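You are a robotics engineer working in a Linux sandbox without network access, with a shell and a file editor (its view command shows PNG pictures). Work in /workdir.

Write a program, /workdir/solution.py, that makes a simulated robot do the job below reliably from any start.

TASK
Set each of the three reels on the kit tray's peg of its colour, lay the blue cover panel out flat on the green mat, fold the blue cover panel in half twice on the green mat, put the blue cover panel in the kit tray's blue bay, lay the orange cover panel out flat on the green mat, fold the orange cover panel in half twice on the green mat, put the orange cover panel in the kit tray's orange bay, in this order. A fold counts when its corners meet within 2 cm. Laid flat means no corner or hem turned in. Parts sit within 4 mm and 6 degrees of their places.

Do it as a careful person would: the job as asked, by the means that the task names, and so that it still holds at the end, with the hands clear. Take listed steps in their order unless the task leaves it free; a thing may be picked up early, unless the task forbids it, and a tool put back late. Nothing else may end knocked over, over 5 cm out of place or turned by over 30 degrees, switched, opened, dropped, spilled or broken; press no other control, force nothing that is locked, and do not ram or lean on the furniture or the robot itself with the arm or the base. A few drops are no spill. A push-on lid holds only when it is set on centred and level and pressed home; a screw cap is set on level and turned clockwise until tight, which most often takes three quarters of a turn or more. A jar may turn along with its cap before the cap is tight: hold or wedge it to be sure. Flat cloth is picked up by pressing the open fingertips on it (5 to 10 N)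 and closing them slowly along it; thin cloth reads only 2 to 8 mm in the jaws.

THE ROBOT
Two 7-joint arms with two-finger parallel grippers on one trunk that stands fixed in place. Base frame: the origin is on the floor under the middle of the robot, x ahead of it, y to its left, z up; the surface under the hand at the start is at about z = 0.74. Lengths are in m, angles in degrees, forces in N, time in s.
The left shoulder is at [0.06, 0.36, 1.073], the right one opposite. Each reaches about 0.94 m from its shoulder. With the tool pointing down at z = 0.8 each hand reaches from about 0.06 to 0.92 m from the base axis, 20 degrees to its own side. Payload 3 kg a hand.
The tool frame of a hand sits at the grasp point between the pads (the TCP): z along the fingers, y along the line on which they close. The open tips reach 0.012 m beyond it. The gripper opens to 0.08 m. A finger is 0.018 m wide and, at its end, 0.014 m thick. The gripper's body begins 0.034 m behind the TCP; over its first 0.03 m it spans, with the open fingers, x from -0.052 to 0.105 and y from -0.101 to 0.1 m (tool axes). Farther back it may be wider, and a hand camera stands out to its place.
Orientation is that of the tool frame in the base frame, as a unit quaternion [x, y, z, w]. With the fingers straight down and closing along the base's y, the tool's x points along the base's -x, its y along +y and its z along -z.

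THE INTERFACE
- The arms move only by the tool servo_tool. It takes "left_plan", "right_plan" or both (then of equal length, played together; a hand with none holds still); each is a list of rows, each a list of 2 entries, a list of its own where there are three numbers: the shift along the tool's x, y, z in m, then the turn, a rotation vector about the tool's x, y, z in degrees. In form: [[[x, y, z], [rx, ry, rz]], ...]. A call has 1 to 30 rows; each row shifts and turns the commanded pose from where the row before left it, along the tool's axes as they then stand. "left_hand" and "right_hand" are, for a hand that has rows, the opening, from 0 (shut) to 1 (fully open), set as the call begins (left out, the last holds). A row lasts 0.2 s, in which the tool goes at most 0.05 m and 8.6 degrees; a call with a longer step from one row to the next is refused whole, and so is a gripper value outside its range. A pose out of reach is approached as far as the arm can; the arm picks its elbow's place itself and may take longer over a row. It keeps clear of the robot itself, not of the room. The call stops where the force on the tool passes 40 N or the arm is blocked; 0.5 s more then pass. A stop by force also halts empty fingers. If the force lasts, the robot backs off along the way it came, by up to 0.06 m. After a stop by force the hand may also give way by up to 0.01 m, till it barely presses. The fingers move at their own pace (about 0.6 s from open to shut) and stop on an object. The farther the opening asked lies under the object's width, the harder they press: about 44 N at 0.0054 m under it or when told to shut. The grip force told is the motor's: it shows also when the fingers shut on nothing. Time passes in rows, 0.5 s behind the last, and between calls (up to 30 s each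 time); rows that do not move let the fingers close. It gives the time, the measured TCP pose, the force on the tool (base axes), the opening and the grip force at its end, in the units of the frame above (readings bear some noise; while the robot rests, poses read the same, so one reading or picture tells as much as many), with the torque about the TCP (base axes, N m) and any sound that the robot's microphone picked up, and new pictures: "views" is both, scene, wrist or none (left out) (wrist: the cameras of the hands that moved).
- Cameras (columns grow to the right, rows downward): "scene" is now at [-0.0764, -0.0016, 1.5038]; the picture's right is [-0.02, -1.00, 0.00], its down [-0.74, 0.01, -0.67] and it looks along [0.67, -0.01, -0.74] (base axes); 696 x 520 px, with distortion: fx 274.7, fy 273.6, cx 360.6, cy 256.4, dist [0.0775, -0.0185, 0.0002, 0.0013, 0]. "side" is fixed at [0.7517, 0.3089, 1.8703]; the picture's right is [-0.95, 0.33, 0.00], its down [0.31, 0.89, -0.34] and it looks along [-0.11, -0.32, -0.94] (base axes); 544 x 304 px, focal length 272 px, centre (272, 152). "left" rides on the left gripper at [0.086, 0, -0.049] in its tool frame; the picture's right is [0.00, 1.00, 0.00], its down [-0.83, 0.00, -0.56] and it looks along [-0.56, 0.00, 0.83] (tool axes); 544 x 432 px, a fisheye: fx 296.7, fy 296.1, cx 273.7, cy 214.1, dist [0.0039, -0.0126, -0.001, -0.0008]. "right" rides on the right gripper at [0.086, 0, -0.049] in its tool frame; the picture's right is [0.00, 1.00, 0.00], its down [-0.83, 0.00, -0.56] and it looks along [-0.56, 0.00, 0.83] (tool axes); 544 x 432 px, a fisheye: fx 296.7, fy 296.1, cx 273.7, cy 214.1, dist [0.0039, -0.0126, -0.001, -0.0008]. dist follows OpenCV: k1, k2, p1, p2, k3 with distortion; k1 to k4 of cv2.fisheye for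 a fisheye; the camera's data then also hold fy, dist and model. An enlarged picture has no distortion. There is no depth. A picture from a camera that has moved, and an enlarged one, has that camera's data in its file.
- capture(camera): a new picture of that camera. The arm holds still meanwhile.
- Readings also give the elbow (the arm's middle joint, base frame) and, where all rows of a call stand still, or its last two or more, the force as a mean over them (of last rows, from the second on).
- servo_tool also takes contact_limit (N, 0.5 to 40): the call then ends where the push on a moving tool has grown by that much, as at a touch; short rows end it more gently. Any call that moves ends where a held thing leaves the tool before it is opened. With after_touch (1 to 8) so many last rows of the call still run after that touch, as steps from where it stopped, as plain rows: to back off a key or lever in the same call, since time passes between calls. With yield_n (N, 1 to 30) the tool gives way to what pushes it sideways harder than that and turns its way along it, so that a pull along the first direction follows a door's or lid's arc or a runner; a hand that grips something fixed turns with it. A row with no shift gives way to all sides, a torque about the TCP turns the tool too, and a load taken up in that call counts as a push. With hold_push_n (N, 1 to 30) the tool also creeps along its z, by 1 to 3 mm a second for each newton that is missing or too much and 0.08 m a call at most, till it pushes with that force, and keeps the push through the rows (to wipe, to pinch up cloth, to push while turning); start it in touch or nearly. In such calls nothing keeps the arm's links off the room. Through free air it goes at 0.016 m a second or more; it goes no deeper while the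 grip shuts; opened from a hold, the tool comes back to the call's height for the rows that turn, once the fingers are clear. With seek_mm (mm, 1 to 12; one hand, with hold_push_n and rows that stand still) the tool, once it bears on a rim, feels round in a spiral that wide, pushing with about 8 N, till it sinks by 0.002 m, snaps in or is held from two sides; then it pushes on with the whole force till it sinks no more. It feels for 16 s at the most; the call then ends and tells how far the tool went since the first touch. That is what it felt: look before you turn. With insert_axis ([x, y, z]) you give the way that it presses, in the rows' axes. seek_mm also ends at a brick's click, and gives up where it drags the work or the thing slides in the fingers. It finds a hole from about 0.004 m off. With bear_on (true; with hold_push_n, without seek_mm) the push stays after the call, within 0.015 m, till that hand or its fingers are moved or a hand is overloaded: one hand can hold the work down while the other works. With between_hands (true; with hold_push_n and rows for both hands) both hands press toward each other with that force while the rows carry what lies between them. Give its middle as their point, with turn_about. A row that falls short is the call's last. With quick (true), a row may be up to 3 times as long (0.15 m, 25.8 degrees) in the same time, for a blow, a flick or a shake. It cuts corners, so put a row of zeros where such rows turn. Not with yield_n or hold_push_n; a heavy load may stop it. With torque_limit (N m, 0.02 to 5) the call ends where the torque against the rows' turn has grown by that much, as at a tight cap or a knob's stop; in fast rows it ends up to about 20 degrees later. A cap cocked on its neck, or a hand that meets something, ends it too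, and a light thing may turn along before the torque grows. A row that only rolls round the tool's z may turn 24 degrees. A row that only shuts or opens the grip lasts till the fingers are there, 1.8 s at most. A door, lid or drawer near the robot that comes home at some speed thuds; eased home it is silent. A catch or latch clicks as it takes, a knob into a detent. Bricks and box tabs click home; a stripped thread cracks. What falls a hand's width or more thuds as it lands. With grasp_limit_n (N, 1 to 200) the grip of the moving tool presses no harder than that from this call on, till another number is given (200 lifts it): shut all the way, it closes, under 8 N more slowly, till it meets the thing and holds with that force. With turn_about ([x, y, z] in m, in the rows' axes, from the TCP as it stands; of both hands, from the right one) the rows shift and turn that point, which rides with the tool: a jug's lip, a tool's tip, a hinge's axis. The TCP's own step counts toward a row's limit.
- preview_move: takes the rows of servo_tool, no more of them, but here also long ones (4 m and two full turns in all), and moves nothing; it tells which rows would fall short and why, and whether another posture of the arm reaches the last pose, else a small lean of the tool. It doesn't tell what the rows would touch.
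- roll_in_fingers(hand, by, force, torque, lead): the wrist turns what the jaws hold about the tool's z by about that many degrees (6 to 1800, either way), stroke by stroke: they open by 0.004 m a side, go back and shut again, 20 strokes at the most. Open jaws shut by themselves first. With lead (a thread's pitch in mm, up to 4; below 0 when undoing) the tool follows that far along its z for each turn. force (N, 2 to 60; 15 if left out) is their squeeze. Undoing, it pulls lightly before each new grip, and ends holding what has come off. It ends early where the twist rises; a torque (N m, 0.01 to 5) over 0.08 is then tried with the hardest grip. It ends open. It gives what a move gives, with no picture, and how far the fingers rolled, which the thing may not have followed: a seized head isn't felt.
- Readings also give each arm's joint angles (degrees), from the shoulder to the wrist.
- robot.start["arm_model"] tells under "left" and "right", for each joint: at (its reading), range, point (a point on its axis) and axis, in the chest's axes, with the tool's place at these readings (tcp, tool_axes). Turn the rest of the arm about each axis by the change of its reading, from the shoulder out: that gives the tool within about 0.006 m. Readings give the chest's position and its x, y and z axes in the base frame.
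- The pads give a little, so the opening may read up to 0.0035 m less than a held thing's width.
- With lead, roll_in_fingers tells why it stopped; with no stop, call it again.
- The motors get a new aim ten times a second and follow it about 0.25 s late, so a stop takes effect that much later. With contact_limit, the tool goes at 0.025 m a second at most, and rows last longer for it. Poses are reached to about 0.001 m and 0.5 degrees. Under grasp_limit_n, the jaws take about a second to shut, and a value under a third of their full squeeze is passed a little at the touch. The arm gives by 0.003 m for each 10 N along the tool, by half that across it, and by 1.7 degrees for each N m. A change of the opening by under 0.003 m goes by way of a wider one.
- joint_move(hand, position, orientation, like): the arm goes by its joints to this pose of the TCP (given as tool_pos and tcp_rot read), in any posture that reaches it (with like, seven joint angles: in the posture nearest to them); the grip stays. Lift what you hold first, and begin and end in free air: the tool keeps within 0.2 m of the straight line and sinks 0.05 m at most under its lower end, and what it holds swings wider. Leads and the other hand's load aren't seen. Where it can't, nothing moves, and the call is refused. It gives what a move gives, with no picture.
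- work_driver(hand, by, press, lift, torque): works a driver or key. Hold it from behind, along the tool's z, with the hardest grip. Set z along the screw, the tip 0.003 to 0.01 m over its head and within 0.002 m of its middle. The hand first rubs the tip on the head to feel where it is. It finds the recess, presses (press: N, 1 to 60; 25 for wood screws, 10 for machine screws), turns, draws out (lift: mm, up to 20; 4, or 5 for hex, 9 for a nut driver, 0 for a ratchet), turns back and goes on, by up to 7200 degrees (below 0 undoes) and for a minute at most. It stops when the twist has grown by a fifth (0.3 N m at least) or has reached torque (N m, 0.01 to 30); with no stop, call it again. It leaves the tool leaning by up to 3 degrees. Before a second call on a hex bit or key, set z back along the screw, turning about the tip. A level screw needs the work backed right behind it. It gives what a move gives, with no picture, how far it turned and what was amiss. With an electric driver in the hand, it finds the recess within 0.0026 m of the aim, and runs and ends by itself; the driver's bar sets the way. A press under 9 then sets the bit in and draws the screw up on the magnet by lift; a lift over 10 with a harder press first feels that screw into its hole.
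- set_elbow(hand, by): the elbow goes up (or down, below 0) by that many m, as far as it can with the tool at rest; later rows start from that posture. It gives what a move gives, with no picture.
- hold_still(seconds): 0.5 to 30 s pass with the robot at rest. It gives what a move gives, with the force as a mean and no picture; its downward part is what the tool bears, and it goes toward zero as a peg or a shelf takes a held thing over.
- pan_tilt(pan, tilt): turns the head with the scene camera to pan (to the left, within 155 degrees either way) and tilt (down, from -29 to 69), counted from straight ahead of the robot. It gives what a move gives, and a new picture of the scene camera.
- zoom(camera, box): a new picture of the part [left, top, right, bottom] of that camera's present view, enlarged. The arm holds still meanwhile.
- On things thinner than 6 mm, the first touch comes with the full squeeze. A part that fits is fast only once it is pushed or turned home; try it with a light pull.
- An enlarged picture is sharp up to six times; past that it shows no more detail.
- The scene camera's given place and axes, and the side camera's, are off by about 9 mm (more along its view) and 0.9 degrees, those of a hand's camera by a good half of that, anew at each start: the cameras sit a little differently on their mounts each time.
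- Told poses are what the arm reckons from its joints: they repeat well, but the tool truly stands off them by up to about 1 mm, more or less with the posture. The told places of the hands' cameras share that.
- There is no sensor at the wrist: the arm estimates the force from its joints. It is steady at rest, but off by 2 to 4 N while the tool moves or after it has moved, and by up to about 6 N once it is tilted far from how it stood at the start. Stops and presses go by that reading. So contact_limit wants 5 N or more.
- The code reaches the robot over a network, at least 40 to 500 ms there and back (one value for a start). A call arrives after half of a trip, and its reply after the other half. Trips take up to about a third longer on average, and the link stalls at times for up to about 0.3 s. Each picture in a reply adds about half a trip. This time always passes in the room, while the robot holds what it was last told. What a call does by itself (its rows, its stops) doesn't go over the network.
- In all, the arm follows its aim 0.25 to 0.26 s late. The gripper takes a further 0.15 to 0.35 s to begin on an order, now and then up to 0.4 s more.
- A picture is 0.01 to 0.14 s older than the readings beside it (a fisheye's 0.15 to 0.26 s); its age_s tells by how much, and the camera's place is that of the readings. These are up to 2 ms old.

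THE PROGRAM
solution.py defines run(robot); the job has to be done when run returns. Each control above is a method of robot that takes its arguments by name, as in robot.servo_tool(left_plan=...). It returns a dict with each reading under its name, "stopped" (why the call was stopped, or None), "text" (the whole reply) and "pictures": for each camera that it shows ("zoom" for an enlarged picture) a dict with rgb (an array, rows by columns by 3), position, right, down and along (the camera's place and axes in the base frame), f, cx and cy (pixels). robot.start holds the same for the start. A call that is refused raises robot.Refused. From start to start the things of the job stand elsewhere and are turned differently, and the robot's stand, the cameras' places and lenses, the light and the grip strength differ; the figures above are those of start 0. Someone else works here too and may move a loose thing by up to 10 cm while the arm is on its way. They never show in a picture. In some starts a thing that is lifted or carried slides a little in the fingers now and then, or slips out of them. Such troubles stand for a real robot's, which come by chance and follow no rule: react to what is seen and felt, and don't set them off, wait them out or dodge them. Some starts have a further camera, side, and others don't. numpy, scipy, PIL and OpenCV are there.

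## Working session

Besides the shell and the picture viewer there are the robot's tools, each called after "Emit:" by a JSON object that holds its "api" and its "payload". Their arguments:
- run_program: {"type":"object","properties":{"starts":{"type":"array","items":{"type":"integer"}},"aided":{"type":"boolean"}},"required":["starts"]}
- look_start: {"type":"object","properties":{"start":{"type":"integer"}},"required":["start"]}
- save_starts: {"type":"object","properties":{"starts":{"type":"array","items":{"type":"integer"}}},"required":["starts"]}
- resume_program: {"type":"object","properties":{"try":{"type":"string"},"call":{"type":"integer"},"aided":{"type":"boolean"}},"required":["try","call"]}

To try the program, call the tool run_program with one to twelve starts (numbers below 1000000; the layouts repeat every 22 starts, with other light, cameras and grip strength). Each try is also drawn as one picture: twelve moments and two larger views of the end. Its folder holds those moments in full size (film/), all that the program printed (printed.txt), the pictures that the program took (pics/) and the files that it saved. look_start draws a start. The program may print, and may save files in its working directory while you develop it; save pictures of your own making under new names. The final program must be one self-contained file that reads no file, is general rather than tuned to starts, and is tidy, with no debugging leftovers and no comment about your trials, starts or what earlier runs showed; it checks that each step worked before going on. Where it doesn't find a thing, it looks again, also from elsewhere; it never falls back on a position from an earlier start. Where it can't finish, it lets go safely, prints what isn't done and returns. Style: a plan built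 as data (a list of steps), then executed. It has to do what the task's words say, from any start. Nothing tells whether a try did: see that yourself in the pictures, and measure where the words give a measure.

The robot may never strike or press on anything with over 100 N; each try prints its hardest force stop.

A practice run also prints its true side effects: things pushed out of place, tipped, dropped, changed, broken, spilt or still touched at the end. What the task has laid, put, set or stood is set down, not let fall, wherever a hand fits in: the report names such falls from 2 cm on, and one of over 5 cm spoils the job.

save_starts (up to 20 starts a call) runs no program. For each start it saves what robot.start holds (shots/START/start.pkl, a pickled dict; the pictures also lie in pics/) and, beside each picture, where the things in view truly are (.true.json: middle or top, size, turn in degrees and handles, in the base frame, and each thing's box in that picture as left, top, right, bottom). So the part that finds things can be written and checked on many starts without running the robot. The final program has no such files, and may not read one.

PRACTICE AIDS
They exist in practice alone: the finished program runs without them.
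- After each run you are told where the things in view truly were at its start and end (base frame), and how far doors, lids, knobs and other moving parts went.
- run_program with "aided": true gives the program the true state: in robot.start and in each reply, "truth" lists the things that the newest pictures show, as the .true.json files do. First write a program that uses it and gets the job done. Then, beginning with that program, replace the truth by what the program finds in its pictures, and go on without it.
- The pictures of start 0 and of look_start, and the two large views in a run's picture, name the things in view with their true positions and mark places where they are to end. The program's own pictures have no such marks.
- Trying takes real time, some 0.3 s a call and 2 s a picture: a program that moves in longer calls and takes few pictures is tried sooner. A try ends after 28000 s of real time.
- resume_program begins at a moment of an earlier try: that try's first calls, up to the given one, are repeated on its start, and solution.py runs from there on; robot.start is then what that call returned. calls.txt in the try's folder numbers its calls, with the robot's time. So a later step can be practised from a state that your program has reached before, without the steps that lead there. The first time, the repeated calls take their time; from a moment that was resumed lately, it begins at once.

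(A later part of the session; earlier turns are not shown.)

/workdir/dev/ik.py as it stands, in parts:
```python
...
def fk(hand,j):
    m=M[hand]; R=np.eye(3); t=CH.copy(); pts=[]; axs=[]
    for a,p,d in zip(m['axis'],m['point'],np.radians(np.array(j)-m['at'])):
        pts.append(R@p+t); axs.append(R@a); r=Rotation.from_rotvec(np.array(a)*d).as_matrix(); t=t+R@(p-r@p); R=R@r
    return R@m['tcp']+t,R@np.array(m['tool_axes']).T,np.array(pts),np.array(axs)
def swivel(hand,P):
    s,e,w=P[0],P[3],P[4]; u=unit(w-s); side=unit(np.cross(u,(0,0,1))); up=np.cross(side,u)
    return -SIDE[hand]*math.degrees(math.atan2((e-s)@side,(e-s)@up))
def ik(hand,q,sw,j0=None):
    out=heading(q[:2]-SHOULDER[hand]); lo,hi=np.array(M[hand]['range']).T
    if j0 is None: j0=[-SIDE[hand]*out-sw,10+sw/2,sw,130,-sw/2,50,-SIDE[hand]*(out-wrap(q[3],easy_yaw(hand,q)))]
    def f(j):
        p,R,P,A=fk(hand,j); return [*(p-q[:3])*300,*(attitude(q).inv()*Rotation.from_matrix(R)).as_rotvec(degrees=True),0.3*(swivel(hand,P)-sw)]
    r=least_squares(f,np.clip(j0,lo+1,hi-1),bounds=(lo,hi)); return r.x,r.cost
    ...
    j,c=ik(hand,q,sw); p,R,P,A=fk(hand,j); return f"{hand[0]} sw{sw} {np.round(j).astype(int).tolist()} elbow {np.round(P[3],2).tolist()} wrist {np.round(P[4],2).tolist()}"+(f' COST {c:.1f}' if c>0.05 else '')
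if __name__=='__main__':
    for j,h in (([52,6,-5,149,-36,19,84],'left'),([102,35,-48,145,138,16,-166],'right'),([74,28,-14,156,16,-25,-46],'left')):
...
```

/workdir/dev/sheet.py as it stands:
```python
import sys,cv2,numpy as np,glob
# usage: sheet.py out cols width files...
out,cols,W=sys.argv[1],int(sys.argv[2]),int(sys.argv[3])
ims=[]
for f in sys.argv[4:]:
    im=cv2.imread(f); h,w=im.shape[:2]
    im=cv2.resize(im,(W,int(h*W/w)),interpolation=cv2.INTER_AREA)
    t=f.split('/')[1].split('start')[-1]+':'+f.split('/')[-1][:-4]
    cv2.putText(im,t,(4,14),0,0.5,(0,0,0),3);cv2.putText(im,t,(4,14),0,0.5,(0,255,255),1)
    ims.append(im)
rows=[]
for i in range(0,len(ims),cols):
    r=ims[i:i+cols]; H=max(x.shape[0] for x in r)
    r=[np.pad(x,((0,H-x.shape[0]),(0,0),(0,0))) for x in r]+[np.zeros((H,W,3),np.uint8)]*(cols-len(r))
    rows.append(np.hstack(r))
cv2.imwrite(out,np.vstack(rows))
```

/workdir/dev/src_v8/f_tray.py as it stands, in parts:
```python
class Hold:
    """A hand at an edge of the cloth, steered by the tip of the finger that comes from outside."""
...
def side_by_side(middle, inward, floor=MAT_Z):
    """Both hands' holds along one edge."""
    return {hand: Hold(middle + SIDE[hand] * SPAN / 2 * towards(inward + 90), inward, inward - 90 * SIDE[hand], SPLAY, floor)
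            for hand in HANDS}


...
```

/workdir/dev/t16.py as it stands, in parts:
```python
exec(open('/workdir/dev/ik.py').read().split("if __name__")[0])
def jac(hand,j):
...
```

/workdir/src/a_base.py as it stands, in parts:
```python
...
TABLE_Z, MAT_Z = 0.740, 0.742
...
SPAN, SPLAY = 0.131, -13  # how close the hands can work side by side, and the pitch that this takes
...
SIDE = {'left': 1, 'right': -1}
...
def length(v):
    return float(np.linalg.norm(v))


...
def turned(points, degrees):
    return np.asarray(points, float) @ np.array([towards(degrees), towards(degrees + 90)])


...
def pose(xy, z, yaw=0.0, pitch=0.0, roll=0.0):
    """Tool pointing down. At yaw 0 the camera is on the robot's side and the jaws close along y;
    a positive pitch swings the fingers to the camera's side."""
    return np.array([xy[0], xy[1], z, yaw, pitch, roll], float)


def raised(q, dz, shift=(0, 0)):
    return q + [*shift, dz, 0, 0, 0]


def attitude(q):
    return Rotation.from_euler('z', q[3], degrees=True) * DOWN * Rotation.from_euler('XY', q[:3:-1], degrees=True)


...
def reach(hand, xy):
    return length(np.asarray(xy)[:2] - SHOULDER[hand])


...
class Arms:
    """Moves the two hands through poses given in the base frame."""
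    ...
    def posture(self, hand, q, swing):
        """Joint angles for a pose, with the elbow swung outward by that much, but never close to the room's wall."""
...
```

```bash
cd /workdir && cat > dev/servo.py <<'E'
exec(open('/workdir/dev/ik.py').read().split("if __name__")[0])
def jac(hand,j):
    p,R,P,A=fk(hand,j); return p,R,P,np.vstack([np.cross(A,p-P).T,A.T])
def servo(hand,j,way,W=np.ones(7),bias=0,pref=None,out=None):
    j=np.array(j,float); lo,hi=np.array(M[hand]['range']).T
    for a,b in zip(way[:-1],way[1:]):
        n=max(1,int(max(length((b-a)[:3])/0.01,length((b-a)[3:])/2)))
        for q in np.linspace(a,b,n+1)[1:]:
            for it in range(2):
                p,R,P,J=jac(hand,j); e=np.r_[q[:3]-p,(attitude(q)*Rotation.from_matrix(R).inv()).as_rotvec()]
                Ji=(W[:,None]*J.T)@np.linalg.inv(J@(W[:,None]*J.T)+1e-5*np.eye(6)); d=np.degrees(Ji@e)
                if bias and it==0: d+=(np.eye(7)-Ji@J)@(bias*(pref-j))
                j=j+d
            if out is not None: out.append((q,j.copy(),P[3]))
    return j
def jj(j): return str(np.round(j).astype(int).tolist()).replace(' ','')
if __name__=='__main__':
    print(M['right']['range'],M['right']['at'])
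    mat=np.array([.49,-.085]); rim=.30; handy=0.0
    holds=side_by_side(np.array([rim,mat[1]+.112]),0,TABLE_Z); skew=-48; corner=np.array([rim-.022,handy-.02])
    for hand,j0,sp,obs in (('right',[-36,58,67,150,-125,50,37],.021,'[-64,50,117,153,-48,45,49] [-63,52,64,146,-72,27,21] [-8,41,58,145,-98,51,87]'),('left',[-48,59,67,156,-130,49,32],.152,'[-52,67,106,129,-43,94,-57] [-2,81,71,74,-58,84,-71] [-51,75,63,141,-104,39,-49]')):
        h=holds[hand]; b=Hold(corner+turned((0,sp),skew),skew+180,skew-90*SIDE[hand],SPLAY,TABLE_Z)
        w1=[h.pose(.01,.01,22,.08),h.pose(.01,.01,22)]+[h.pose(*s) for s in ((0.03, 0.04, 15), (0.08, 0.10, 5), (0.13, 0.19, 0), (0.17, 0.29, -10))]+[b.pose(-u,up,l) for u,up,l in((0.05, 0.29, 15), (-0.015, 0.28, 15))]
        w2=w1[-1:]+[b.pose(-u,up,l) for u,up,l in((-0.005, 0.24, 15), (0.05, 0.205, 15), (0.115, 0.163, 15), (0.17, 0.121, 15), (0.21, 0.082, 15), (0.24, 0.05, 15))]
        w3=w2[-1:]+[b.pose(-u,up,l) for u,up,l in((0.19, 0.085, 5), (0.14, 0.124, 0),(.105,.084,-5),(.05,.036,-12),(.027,.011,-18))]
        print('obs',obs)
        for bias in (0,0.002,0.005):
            j=j0; s=''
            for w in (w1,w2,w3): j=servo(hand,j,w,bias=bias,pref=np.array([0,0,0,120,0,50,0])); s+=' '+jj(j)
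            print(bias,s)
E
python3 dev/servo.py
```

```text
[[-164.0, 164.0], [-99.0, 99.0], [-164.0, 164.0], [6.0, 174.0], [-164.0, 164.0], [-33.0, 179.0], [-209.0, 119.0]] [15.77, 3.78, 5.14, 122.83, -0.44, 53.43, 21.14]
obs [-64,50,117,153,-48,45,49] [-63,52,64,146,-72,27,21] [-8,41,58,145,-98,51,87]
0  [-65,49,119,153,-46,45,48] [-63,51,64,146,-71,26,20] [-8,40,58,145,-98,50,87]
0.002  [-68,46,121,154,-42,43,45] [-59,45,61,147,-65,21,17] [0,34,51,145,-95,43,88]
0.005  [-71,43,124,154,-38,41,42] [-55,40,58,148,-57,16,11] [10,28,41,145,-91,36,88]
obs [-52,67,106,129,-43,94,-57] [-2,81,71,74,-58,84,-71] [-51,75,63,141,-104,39,-49]
0  [-53,67,106,129,-43,93,-57] [-2,81,71,74,-58,84,-71] [-50,74,63,140,-103,39,-49]
0.002  [-54,63,106,129,-41,91,-60] [-1,77,66,75,-52,81,-73] [-42,61,58,139,-99,26,-46]
0.005  [-56,58,105,130,-37,88,-63] [1,72,60,75,-46,78,-75] [-27,47,45,139,-92,9,-43]
```

```bash
cd /workdir && cat > dev/s1.py <<'E'
exec(open('/workdir/dev/servo.py').read().split("if __name__")[0])
class R: start=S
arms=Arms(R)
def reswivel(hand,j,sw):
    j=np.array(j,float)
    for _ in range(200):
        p,Rm,P,J=jac(hand,j); d=sw-swivel(hand,P)
        if abs(d)<1: break
        n=np.linalg.svd(J)[2][-1]; s=swivel(hand,fk(hand,j+n)[2])-swivel(hand,P); j=j+n*np.sign(s*d)*1.5
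    return j
def rep(hand,out,mat):
    J=np.array([o[1] for o in out]); E=np.array([o[2] for o in out])
    return f"ey{(E[:,1].min()-mat[1])*1000:.0f} j4<{J[:,3].max():.0f} j6>{np.abs(J[:,5]).min():.0f} j5|{np.abs(J[:,4]).max():.0f} j7 {J[:,6].min():.0f}..{J[:,6].max():.0f}"
def flip(hand,mat,handy,skew,dy,up=None,out_sw=1):
    rim=mat[0]-.19; arms.middle=mat[1]; sp={'right':.021,'left':.152}[hand]
    h=side_by_side(np.array([rim,handy+.03]),0,TABLE_Z)[hand]; corner=np.array([rim-.022,handy+dy])
    b=Hold(corner+turned((0,sp),skew),skew+180,skew-90*SIDE[hand],SPLAY,TABLE_Z)
    lean,deep=(22,.019) if rim>.28 else (19,.017)
    hov=raised(h.pose(max(.03,.37-rim),.1,10,.08),0,(0,.05*SIDE[hand]))
    j=arms.posture(hand,hov,out_sw*np.interp(reach(hand,hov),[0.47, 0.53, 0.62], [0.28, 0.21, 0]))
    w0=[hov]+[h.pose(*s,lean,.08) for s in((.06,.03),(-.025,.02),(-.025,-deep),(-.005,-deep),(.01,.01))]+[h.pose(.01,.01,lean)]+[h.pose(*s) for s in ((0.03, 0.04, 15), (0.08, 0.10, 5))]
    w1=w0[-1:]+[h.pose(*s) for s in ((0.13, 0.19, 0), (0.17, 0.29, -10))]+[b.pose(-u,up_,l) for u,up_,l in((0.05, 0.29, 15), (-0.015, 0.28, 15))]
    w2=w1[-1:]+[b.pose(-u,up_,l) for u,up_,l in((-0.005, 0.24, 15), (0.05, 0.205, 15), (0.115, 0.163, 15), (0.17, 0.121, 15), (0.21, 0.082, 15), (0.24, 0.05, 15))]
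    w3=w2[-1:]+[b.pose(-u,up_,l) for u,up_,l in((0.19, 0.085, 5), (0.14, 0.124, 0),(.105,.084,-5),(.05,.036,-12),(.027,.011,-18),(.05,.06,0),(.1,.13,0))]
    s=''
    for k,w in enumerate((w0,w1,w2,w3)):
        if k==1 and up is not None: j=reswivel(hand,j,up)
        o=[]; j=servo(hand,j,w,out=o); s+=' | '+rep(hand,o,mat)+f" sw{swivel(hand,fk(hand,j)[2]):.0f}"
    return s
if __name__=='__main__':
  for mat in ((.44,.065),(.44,-.035),(.49,.015),(.59,.015)):
    handy=np.clip(0,mat[1]-.03,mat[1]+.1); print(mat,handy)
    for up in (None,10,0):
        for dy in (-.02,.03): print('  ',up,dy,flip('right',mat,handy,-48,dy,up))
E
time python3 dev/s1.py
```

```text
Traceback (most recent call last):
  File "/workdir/dev/s1.py", line 1, in <module>
    exec(open('/workdir/dev/servo.py').read().split("if __name__")[0])
    ~~~~^^^^^^^^^^^^^^^^^^^^^^^^^^^^^^^^^^^^^^^^^^^^^^^^^^^^^^^^^^^^^^
  File "<string>", line 1
    exec(open('/workdir/dev/ik.py').read().split("
                                                 ^
SyntaxError: unterminated string literal (detected at line 1)

real	0m0.205s
user	0m0.086s
sys	0m0.012s
```

```bash
cd /workdir && sed -i '1s/.*/from ik import */' dev/servo.py && sed -i '1s/.*/from servo import */' dev/s1.py && time python3 dev/s1.py
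```

```text
(0.44, 0.065) 0.035
   None -0.02  | ey-478 j4<151 j6>20 j5|123 j7 7..60 sw31 | ey-589 j4<156 j6>25 j5|70 j7 -19..47 sw30 | ey-532 j4<163 j6>4 j5|47 j7 12..47 sw24 | ey-493 j4<164 j6>0 j5|47 j7 15..37 sw5
   None 0.03  | ey-478 j4<151 j6>20 j5|123 j7 7..60 sw31 | ey-551 j4<150 j6>25 j5|70 j7 -19..47 sw25 | ey-477 j4<158 j6>2 j5|42 j7 15..46 sw22 | ey-452 j4<158 j6>1 j5|80 j7 18..89 sw5
   10 -0.02  | ey-478 j4<151 j6>20 j5|123 j7 7..60 sw31 | ey-562 j4<157 j6>9 j5|34 j7 -33..35 sw18 | ey-511 j4<165 j6>1 j5|16 j7 -15..34 sw20 | ey-460 j4<165 j6>0 j5|39 j7 -13..62 sw1
   10 0.03  | ey-478 j4<151 j6>20 j5|123 j7 7..60 sw31 | ey-512 j4<153 j6>9 j5|34 j7 -33..34 sw14 | ey-457 j4<159 j6>0 j5|10 j7 -14..34 sw19 | ey-422 j4<159 j6>0 j5|71 j7 -12..85 sw0
   0 -0.02  | ey-478 j4<151 j6>20 j5|123 j7 7..60 sw31 | ey-471 j4<157 j6>8 j5|31 j7 -60..2 sw-10 | ey-450 j4<162 j6>17 j5|76 j7 -79..1 sw-1 | ey-388 j4<165 j6>1 j5|75 j7 -77..87 sw-2
   0 0.03  | ey-478 j4<151 j6>20 j5|123 j7 7..60 sw31 | ey-441 j4<154 j6>8 j5|27 j7 -60..8 sw-7 | ey-415 j4<156 j6>15 j5|74 j7 -72..7 sw1 | ey-361 j4<159 j6>1 j5|72 j7 -68..59 sw-0
(0.44, -0.035) 0.0
   None -0.02  | ey-479 j4<157 j6>36 j5|128 j7 6..50 sw50 | ey-539 j4<159 j6>41 j5|84 j7 -15..53 sw41 | ey-505 j4<165 j6>17 j5|73 j7 24..52 sw38 | ey-492 j4<163 j6>10 j5|95 j7 28..94 sw22
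   None 0.03  | ey-479 j4<157 j6>36 j5|128 j7 6..50 sw50 | ey-499 j4<153 j6>40 j5|84 j7 -15..55 sw37 | ey-451 j4<159 j6>12 j5|70 j7 31..55 sw33 | ey-437 j4<158 j6>11 j5|88 j7 34..91 sw15
   10 -0.02  | ey-479 j4<157 j6>36 j5|128 j7 6..50 sw50 | ey-500 j4<161 j6>8 j5|36 j7 -31..35 sw22 | ey-452 j4<168 j6>2 j5|23 j7 -14..35 sw21 | ey-389 j4<168 j6>0 j5|66 j7 -12..81 sw2
   10 0.03  | ey-479 j4<157 j6>36 j5|128 j7 6..50 sw50 | ey-451 j4<158 j6>8 j5|36 j7 -31..36 sw18 | ey-397 j4<163 j6>0 j5|16 j7 -12..35 sw20 | ey-351 j4<163 j6>0 j5|32 j7 -17..20 sw-3
   0 -0.02  | ey-479 j4<157 j6>36 j5|128 j7 6..50 sw50 | ey-376 j4<160 j6>7 j5|38 j7 -67..-5 sw-16 | ey-364 j4<166 j6>18 j5|74 j7 -82..-6 sw-0 | ey-391 j4<169 j6>2 j5|93 j7 -80..94 sw21
   0 0.03  | ey-479 j4<157 j6>36 j5|128 j7 6..50 sw50 | ey-351 j4<158 j6>7 j5|34 j7 -67..0 sw-13 | ey-331 j4<160 j6>15 j5|73 j7 -76..-1 sw1 | ey-280 j4<163 j6>2 j5|73 j7 -73..84 sw-1
(0.49, 0.015) 0.0
   None -0.02  | ey-476 j4<152 j6>24 j5|129 j7 4..52 sw38 | ey-561 j4<155 j6>30 j5|73 j7 -24..40 sw35 | ey-518 j4<160 j6>14 j5|52 j7 8..39 sw32 | ey-503 j4<161 j6>7 j5|91 j7 11..88 sw10
   None 0.03  | ey-476 j4<152 j6>24 j5|129 j7 4..52 sw38 | ey-520 j4<149 j6>30 j5|73 j7 -24..41 sw30 | ey-474 j4<155 j6>11 j5|48 j7 12..41 sw29 | ey-460 j4<155 j6>8 j5|85 j7 15..85 sw8
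   10 -0.02  | ey-476 j4<152 j6>24 j5|129 j7 4..52 sw38 | ey-512 j4<157 j6>9 j5|23 j7 -47..22 sw18 | ey-474 j4<162 j6>7 j5|9 j7 -26..21 sw21 | ey-429 j4<163 j6>0 j5|52 j7 -36..29 sw9
   10 0.03  | ey-476 j4<152 j6>24 j5|129 j7 4..52 sw38 | ey-467 j4<153 j6>9 j5|23 j7 -47..23 sw14 | ey-424 j4<157 j6>5 j5|14 j7 -25..22 sw19 | ey-391 j4<157 j6>3 j5|75 j7 -23..83 sw1
   0 -0.02  | ey-476 j4<152 j6>24 j5|129 j7 4..52 sw38 | ey-411 j4<155 j6>10 j5|31 j7 -71..-7 sw-8 | ey-399 j4<160 j6>21 j5|65 j7 -77..-8 sw-1 | ey-336 j4<163 j6>0 j5|72 j7 -75..82 sw-2
   0 0.03  | ey-476 j4<152 j6>24 j5|129 j7 4..52 sw38 | ey-388 j4<152 j6>10 j5|28 j7 -71..-1 sw-6 | ey-369 j4<154 j6>18 j5|64 j7 -70..-2 sw0 | ey-312 j4<157 j6>0 j5|63 j7 -68..47 sw-0
(0.59, 0.015) 0.0
   None -0.02  | ey-477 j4<141 j6>25 j5|125 j7 -11..39 sw41 | ey-519 j4<143 j6>34 j5|65 j7 -34..25 sw34 | ey-520 j4<146 j6>24 j5|44 j7 -1..25 sw37 | ey-510 j4<146 j6>15 j5|90 j7 1..75 sw17
   None 0.03  | ey-477 j4<141 j6>25 j5|125 j7 -11..39 sw41 | ey-484 j4<137 j6>34 j5|65 j7 -34..27 sw30 | ey-487 j4<141 j6>23 j5|43 j7 3..27 sw36 | ey-477 j4<140 j6>18 j5|83 j7 6..73 sw18
   10 -0.02  | ey-477 j4<141 j6>25 j5|125 j7 -11..39 sw41 | ey-353 j4<142 j6>16 j5|45 j7 -61..-27 sw-18 | ey-399 j4<145 j6>17 j5|45 j7 -42..-28 sw15 | ey-391 j4<149 j6>2 j5|53 j7 -40..57 sw4
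   10 0.03  | ey-477 j4<141 j6>25 j5|125 j7 -11..39 sw41 | ey-353 j4<138 j6>16 j5|37 j7 -61..-17 sw-12 | ey-385 j4<141 j6>16 j5|37 j7 -33..-18 sw17 | ey-376 j4<143 j6>6 j5|50 j7 -31..56 sw4
   0 -0.02  | ey-477 j4<141 j6>25 j5|125 j7 -11..39 sw41 | ey-371 j4<144 j6>17 j5|26 j7 -75..-13 sw-2 | ey-361 j4<146 j6>27 j5|50 j7 -67..-14 sw-1 | ey-304 j4<149 j6>0 j5|49 j7 -65..4 sw-1
   0 0.03  | ey-477 j4<141 j6>25 j5|125 j7 -11..39 sw41 | ey-351 j4<138 j6>17 j5|24 j7 -75..-8 sw-1 | ey-337 j4<141 j6>24 j5|47 j7 -60..-9 sw0 | ey-289 j4<143 j6>3 j5|46 j7 -58..13 sw-2
real	0m6.669s
user	0m6.371s
sys	0m0.142s
```

```bash
cd /workdir && rm -f dev/s.png; python3 dev/sheet.py dev/s.png 3 520 runs/079_start13/my_*_shot.png runs/080_start13/my_*_shot.png runs/080_start12/my_137_snap.png runs/080_start12/my_139_snap.png runs/080_start12/my_143_snap.png runs/080_start12/my_159_snap.png; for r in 079 080; do for s in 5 12 13 14 17; do grep -h -E "overhangs" runs/${r}_start$s/trace.txt | head -1; done; done
```

```text
[158 t266 w639] >> overhangs 10,19
[127 t214 w537] >> overhangs 12,21
[161 t284 w618] >> overhangs 11,19
[161 t325 w651] >> overhangs 11,19
[131 t216 w537] >> overhangs 10,19
[157 t264 w564] >> overhangs 11,21
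[134 t234 w543] >> overhangs 12,21
[128 t227 w505] >> overhangs 11,21
[177 t368 w723] >> overhangs 12,20
[139 t238 w555] >> overhangs 9,19
```

View /workdir/dev/s.png

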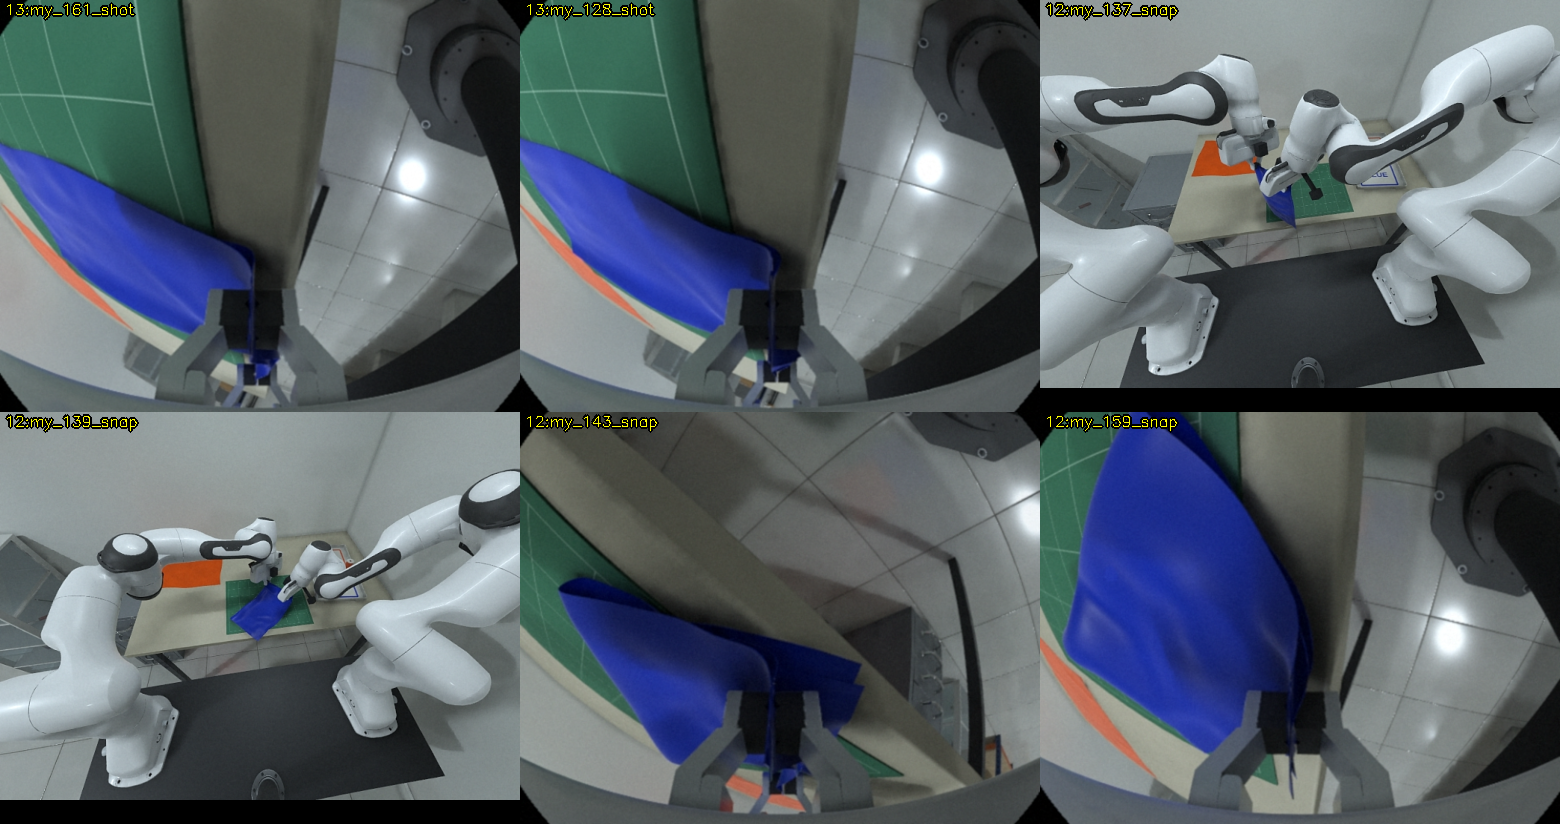

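```bash
cd /workdir && cat src/c_find.py | sed -n 1,175p; sed -n 95,165p src/b_eyes.py
```

```text
class Tray:
    """The tray's pose. Its x runs along the pegs, its y from the blue bay to the orange one."""

    def __init__(self, middle, yaw):
        self.middle, self.yaw = np.asarray(middle, float), yaw

    def place(self, points):
        return self.middle + turned(points, self.yaw)

    def local(self, xy):
        return turned(np.asarray(xy) - self.middle, -self.yaw)

    def peg(self, colour):
        return self.place((PEG_AT[colour], 0))

    def corners(self):
        return self.place(TRAY_HALF * SQUARE)

    def walls(self):
        corners = self.corners()
        return np.concatenate([np.linspace(a, b, 28, endpoint=False) for a, b in zip(corners, np.roll(corners, 1, 0))])

    def strip(self):
        """The edges of the raised strip that carries the pegs."""
        return self.place([(x, y) for x in np.linspace(-1, 1, 20) * TRAY_HALF[0] for y in (-0.028, 0.028)])

    def apart(self, other):
        return np.linalg.norm(self.corners() - other.corners(), axis=1).max()

    def gap(self, xy):
        """How far outside the tray's walls a point is."""
        return (np.abs(self.local(xy)) - TRAY_HALF).max(-1)


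def bay_marks(view, low, high, rise, grain):
    """The thin blue and orange lines that a view shows, as masks of a chart of the bays' floor."""
    chart = Chart(view, low, high, BAY_Z + rise, grain)
    masks = {colour: chart.mask(colour) for colour in BAY_AT}
    return chart, {colour: mask & ~cv2.dilate(chart.opened(mask, 0.016), chart.disc(0.008)) for colour, mask in masks.items()}


def search_tray(view, low, high):
    """A rough pose: where the two coloured frames on the bays' floor match best."""
    chart, masks = bay_marks(view, low, high, 0, 0.002)
    masks = {colour: cv2.resize(mask.astype(np.float32), None, fx=1 / 3, fy=1 / 3, interpolation=cv2.INTER_AREA)
             for colour, mask in masks.items()}
    best = (-1, None)
    for yaw in range(0, 360, 3):
        match = 0
        for colour, mask in masks.items():
            frame = np.zeros((81, 81), np.float32)
            corners = turned(BAY_MARK_HALF * SQUARE + (0, BAY_AT[colour]), yaw) / 0.006 + 40
            cv2.polylines(frame, [np.int32(np.round(corners))], True, 1)
            match = match + np.sqrt(np.abs(cv2.filter2D(mask, -1, cv2.blur(frame, (2, 2)), borderType=cv2.BORDER_CONSTANT)))
        _, most, _, spot = cv2.minMaxLoc(match)
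        if most > best[0]:
            best = most, Tray(chart.low + 0.006 * np.array(spot), yaw)
    return best[1]


def fit_tray(view, near, rise):
    """The exact pose close to a rough one, or None if the frames are not there."""
    chart, masks = bay_marks(view, near.middle - 0.24, near.middle + 0.24, rise, 0.001)
    xy = np.concatenate([chart.xy[mask > 0][::5] for mask in masks.values()])
    bays = np.concatenate([np.tile((0, BAY_AT[colour]), (len(chart.xy[mask > 0][::5]), 1)) for colour, mask in masks.items()])
    beyond = lambda guess: np.abs(Tray(guess[:2], guess[2]).local(xy) - bays) - BAY_MARK_HALF
    guess = np.array([*near.middle, near.yaw])
    for band in (0.02, 0.008, 0.005):
        close = np.abs(beyond(guess).max(1)) < band
        sides = beyond(guess)[close].argmax(1)
        if min(np.sum(sides == 0), np.sum(sides == 1)) < 120:
            return None
        guess = least_squares(lambda g: beyond(g)[close].max(1), guess, loss='soft_l1', f_scale=0.003, x_scale=[1, 1, 400]).x
    off = np.abs(beyond(guess).max(1))
    return Tray(guess[:2], guess[2]) if np.sum(off < 0.005) > 0.85 * np.sum(off < 0.015) else None


def reel_shows(view, colour, xy, foot):
    """Whether an upright reel's white top and, unless seen from right above, its coloured side are at that place."""
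    radius, height = REELS[colour]
    top = view.colours(at_height(xy + ring(0.66 * radius, 24)[None], foot + height))
    white = top.min(-1)
    if white.min() < 0.55 * np.percentile(top.max(-1), 75) or white.min() < 45:
        return False
    sight = view.place - (*xy, foot + height)
    if np.hypot(*sight[:2]) < 0.55 * sight[2]:
        return True
    facing = xy + np.array([0.92 * radius * towards(heading(sight) + a) for a in (-25, 0, 25)])
    side = view.colours(np.stack([at_height(facing, foot + share * height) for share in (0.3, 0.45, 0.6)]))
    return tinted(side, colour).mean() > 0.65


def find_reel(view, colour, low, high, foot, others=()):
    """The middle of an upright reel, by the dark bore in its white top, or None. Those at the other places do not count."""
    chart = Chart(view, np.asarray(low) - 0.02, np.asarray(high) + 0.02, foot + REELS[colour][1], 0.001)
    white = cv2.GaussianBlur(chart.rgb.min(-1), (0, 0), 1.5)
    around = np.min([np.roll(white, np.int32(np.round(step)), (0, 1)) for step in ring(11)], 0)
    depth = ((around - white) / (around + 20))[20:-20, 20:-20]
    peaks = np.argwhere((depth > 0.2) & (depth == cv2.dilate(depth, chart.disc(0.02))))
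    for row, column in sorted(peaks + 20, key=lambda p: -depth[p[0] - 20, p[1] - 20]):
        patch = np.s_[row - 9:row + 10, column - 9:column + 10]
        dark = np.clip(0.7 * around[row, column] + 0.3 * white[row, column] - white[patch], 0, None) * chart.disc(0.018)
        xy = np.average(chart.xy[patch].reshape(-1, 2), 0, np.minimum(dark, 0.5 * dark.max()).ravel())
        if reel_shows(view, colour, xy, foot) and all(length(xy - other) > 0.03 for other in others):
            return xy
    return None


def find_lying(view, colour, low, high, tray):
    """The middle and the axis of a reel on its side, by its thread, or None. Exact only when seen from above."""
    radius, height = REELS[colour]
    chart = Chart(view, low, high, MAT_Z + radius, 0.001)
    for rim in chart.outlines(chart.opened(chart.closed(chart.mask(colour), 0.003), 0.012)):
        xy, size, yaw = cv2.minAreaRect(np.float32(rim))
        if 0.016 < min(size) and max(size) < 0.085 and length(xy - tray.peg(colour)) > 0.03:
            return np.array(xy), yaw + 90 * ((size[0] > size[1]) != (height > 2 * radius))
    return None


class Sheet:
    """The outline of a panel, flat or folded, taken as a four-cornered thing turned about as hinted."""

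    def __init__(self, rim, hint=0.0):
        self.rim = rim
        self.area = cv2.contourArea(np.float32(rim))
        yaw = wrap(cv2.minAreaRect(np.float32(rim))[2], hint, 90)
        self.corners = rim[np.argmax(turned(rim, -yaw) @ SQUARE.T, 0)]
        self.middle = self.corners.mean(0)
        self.yaw = heading(self.corners[[1, 2]].sum(0) - self.corners[[0, 3]].sum(0))
        self.size = np.ptp(self.local(rim), axis=0)

    def by_three_corners(self):
        """Does without the near left corner, which the robot's shoulder may hide from the head camera."""
        self.middle, self.yaw = self.corners[[0, 2]].mean(0), heading(self.corners[1] - self.corners[0])
        return self

    def local(self, xy):
        return turned(np.asarray(xy) - self.middle, -self.yaw)

    def inside(self, xy):
        """How far within the outline a point is."""
        return cv2.pointPolygonTest(np.float32(self.rim), tuple(map(float, xy)), True)

    def edge(self, start, direction):
        """Where a line from a point within leaves the outline."""
        local = turned(self.rim - start, -direction)
        return start + local[np.abs(local[:, 1]) < 0.004, 0].max() * towards(direction)

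    def is_flat(self):
        """Spread to its full size, with all four corners out."""
        diagonals = np.linalg.norm(self.corners[:2] - self.corners[2:], axis=1)
        return (self.area > 0.965 * PANEL.prod() and diagonals.sum() > 2 * length(PANEL) - 0.014
                and self.size.prod() < 1.2 * PANEL.prod())


def find_sheet(view, colour, low, high, hint=0.0, z=MAT_Z + LAYER):
    """The largest patch of that colour, or None if it is too small to be a panel."""
    chart = Chart(view, low, high, z, 0.001)
    mask = chart.closed(chart.mask(colour), 0.004)
    rims = chart.outlines(mask & cv2.dilate(chart.opened(mask, 0.014), chart.disc(0.010)))
    return Sheet(rims[0], hint) if rims and cv2.contourArea(np.float32(rims[0])) > 0.008 else None
        crest = bare & (ridge > 0.003 + 4 * np.median(np.abs(ridge[bare]))) & (ridge > before) & (ridge >= after)
        crest &= np.indices(ridge.shape)[axis] % 8 == 0
        xy = chart.xy[crest]
        xy[:, axis] += chart.grain * (after - before)[crest] / (2 * (2 * ridge - before - after)[crest])
        lines = middle[axis] + MAT_LINES[axis]
        nearest = np.abs(xy[:, axis, None] - lines).argmin(1)
        marks += [(*p, axis, MAT_LINES[axis][i]) for p, i in zip(xy, nearest) if abs(p[axis] - lines[i]) < 0.014]
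    return np.reshape(marks, (-1, 4))


def calibrate(sightings, mat):
    """The mat's middle and each camera's mounting error, from (camera, picture, grid marks) of several views."""
    cameras = sorted({camera for camera, _, _ in sightings})
    spread = np.tile([0.006] * 3 + [0.012] * 3, len(cameras))

    def misfit(guess):
        errors = dict(zip(cameras, guess[2:].reshape(-1, 6)))
        parts = [guess[2:] / spread * 0.5]
        for camera, picture, marks in sightings:
            view = View(picture, errors[camera])
            rays = (at_height(marks[:, :2], MAT_Z) - picture['position']) @ view.told.T @ view.axes
            off = view.onto(view.place + rays, MAT_Z) - guess[:2]
            parts.append((np.where(marks[:, 2], off[:, 1], off[:, 0]) - marks[:, 3]) / 0.001)
        return np.concatenate(parts)

    guess = np.concatenate([mat, np.zeros_like(spread)])
    for loss in ('soft_l1', 'cauchy'):
        fit = least_squares(misfit, guess, loss=loss, f_scale=0.7, x_scale=0.01)
        guess = fit.x
    if min(len(marks) for _, _, marks in sightings) < 40 or np.median(np.abs(fit.fun)) > 0.8:
        raise Trouble("the cameras do not agree on the mat's grid")
    return guess[:2], dict(zip(cameras, guess[2:].reshape(-1, 6)))


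class Eyes:
    """Takes pictures with the head camera and the hand cameras."""

    def __init__(self, arms):
        self.arms = arms
        self.errors = {camera: np.zeros(6) for camera in ('scene', *HANDS)}
        self.wide = arms.state['pictures']['scene']

    def camera(self, name):
        return View(self.arms.call('capture', camera=name)['pictures'][name], self.errors[name])

    def head(self, low, high):
        """An enlarged picture of that rectangle of the table."""
        spots = View(self.wide, self.errors['scene']).pixels(at_height(np.where(SQUARE > 0, high, low), MAT_Z))
        last = np.array(self.wide['rgb'].shape[1::-1]) - 1
        box = np.clip([spots.min(0) - 4, spots.max(0) + 4], 0, last)
        return View(self.arms.call('zoom', camera='scene', box=box.astype(int).ravel().tolist())['pictures']['zoom'],
                    self.errors['scene'])

    def above(self, hand, xy, height, yaw, pitch=25.0):
        """A picture from straight above a place."""
        q = pose(xy, MAT_Z + height, yaw, pitch)
        q[:3] -= attitude(q).apply(CAMERA)
        self.arms.alone(hand, q, jaws=0.08)
        return self.camera(hand)

    def calibrate(self, rise):
        """Finds the mat and, on its printed grid, how each camera really sits. Gives the mat's middle."""
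        self.arms.park()
        mat = find_mat(self.camera('scene'), (0.2, -0.6), (1.0, 0.6))
        views = [('scene', self.head(mat - 0.22, mat + 0.22))]
        for hand, yaw, back in (('left', -90, 0.04), ('right', 180, 0.05), ('right', 0, 0.05)):
            self.arms.alone(hand, pose(mat - back * towards(yaw), 0.95 + rise, yaw), jaws=0.08)
            views.append((hand, self.camera(hand)))
        sightings = [(camera, view.picture, grid_marks(View(view.picture, np.zeros(6)), mat)) for camera, view in views]
        mat, self.errors = calibrate(sightings, mat)
        return mat
```

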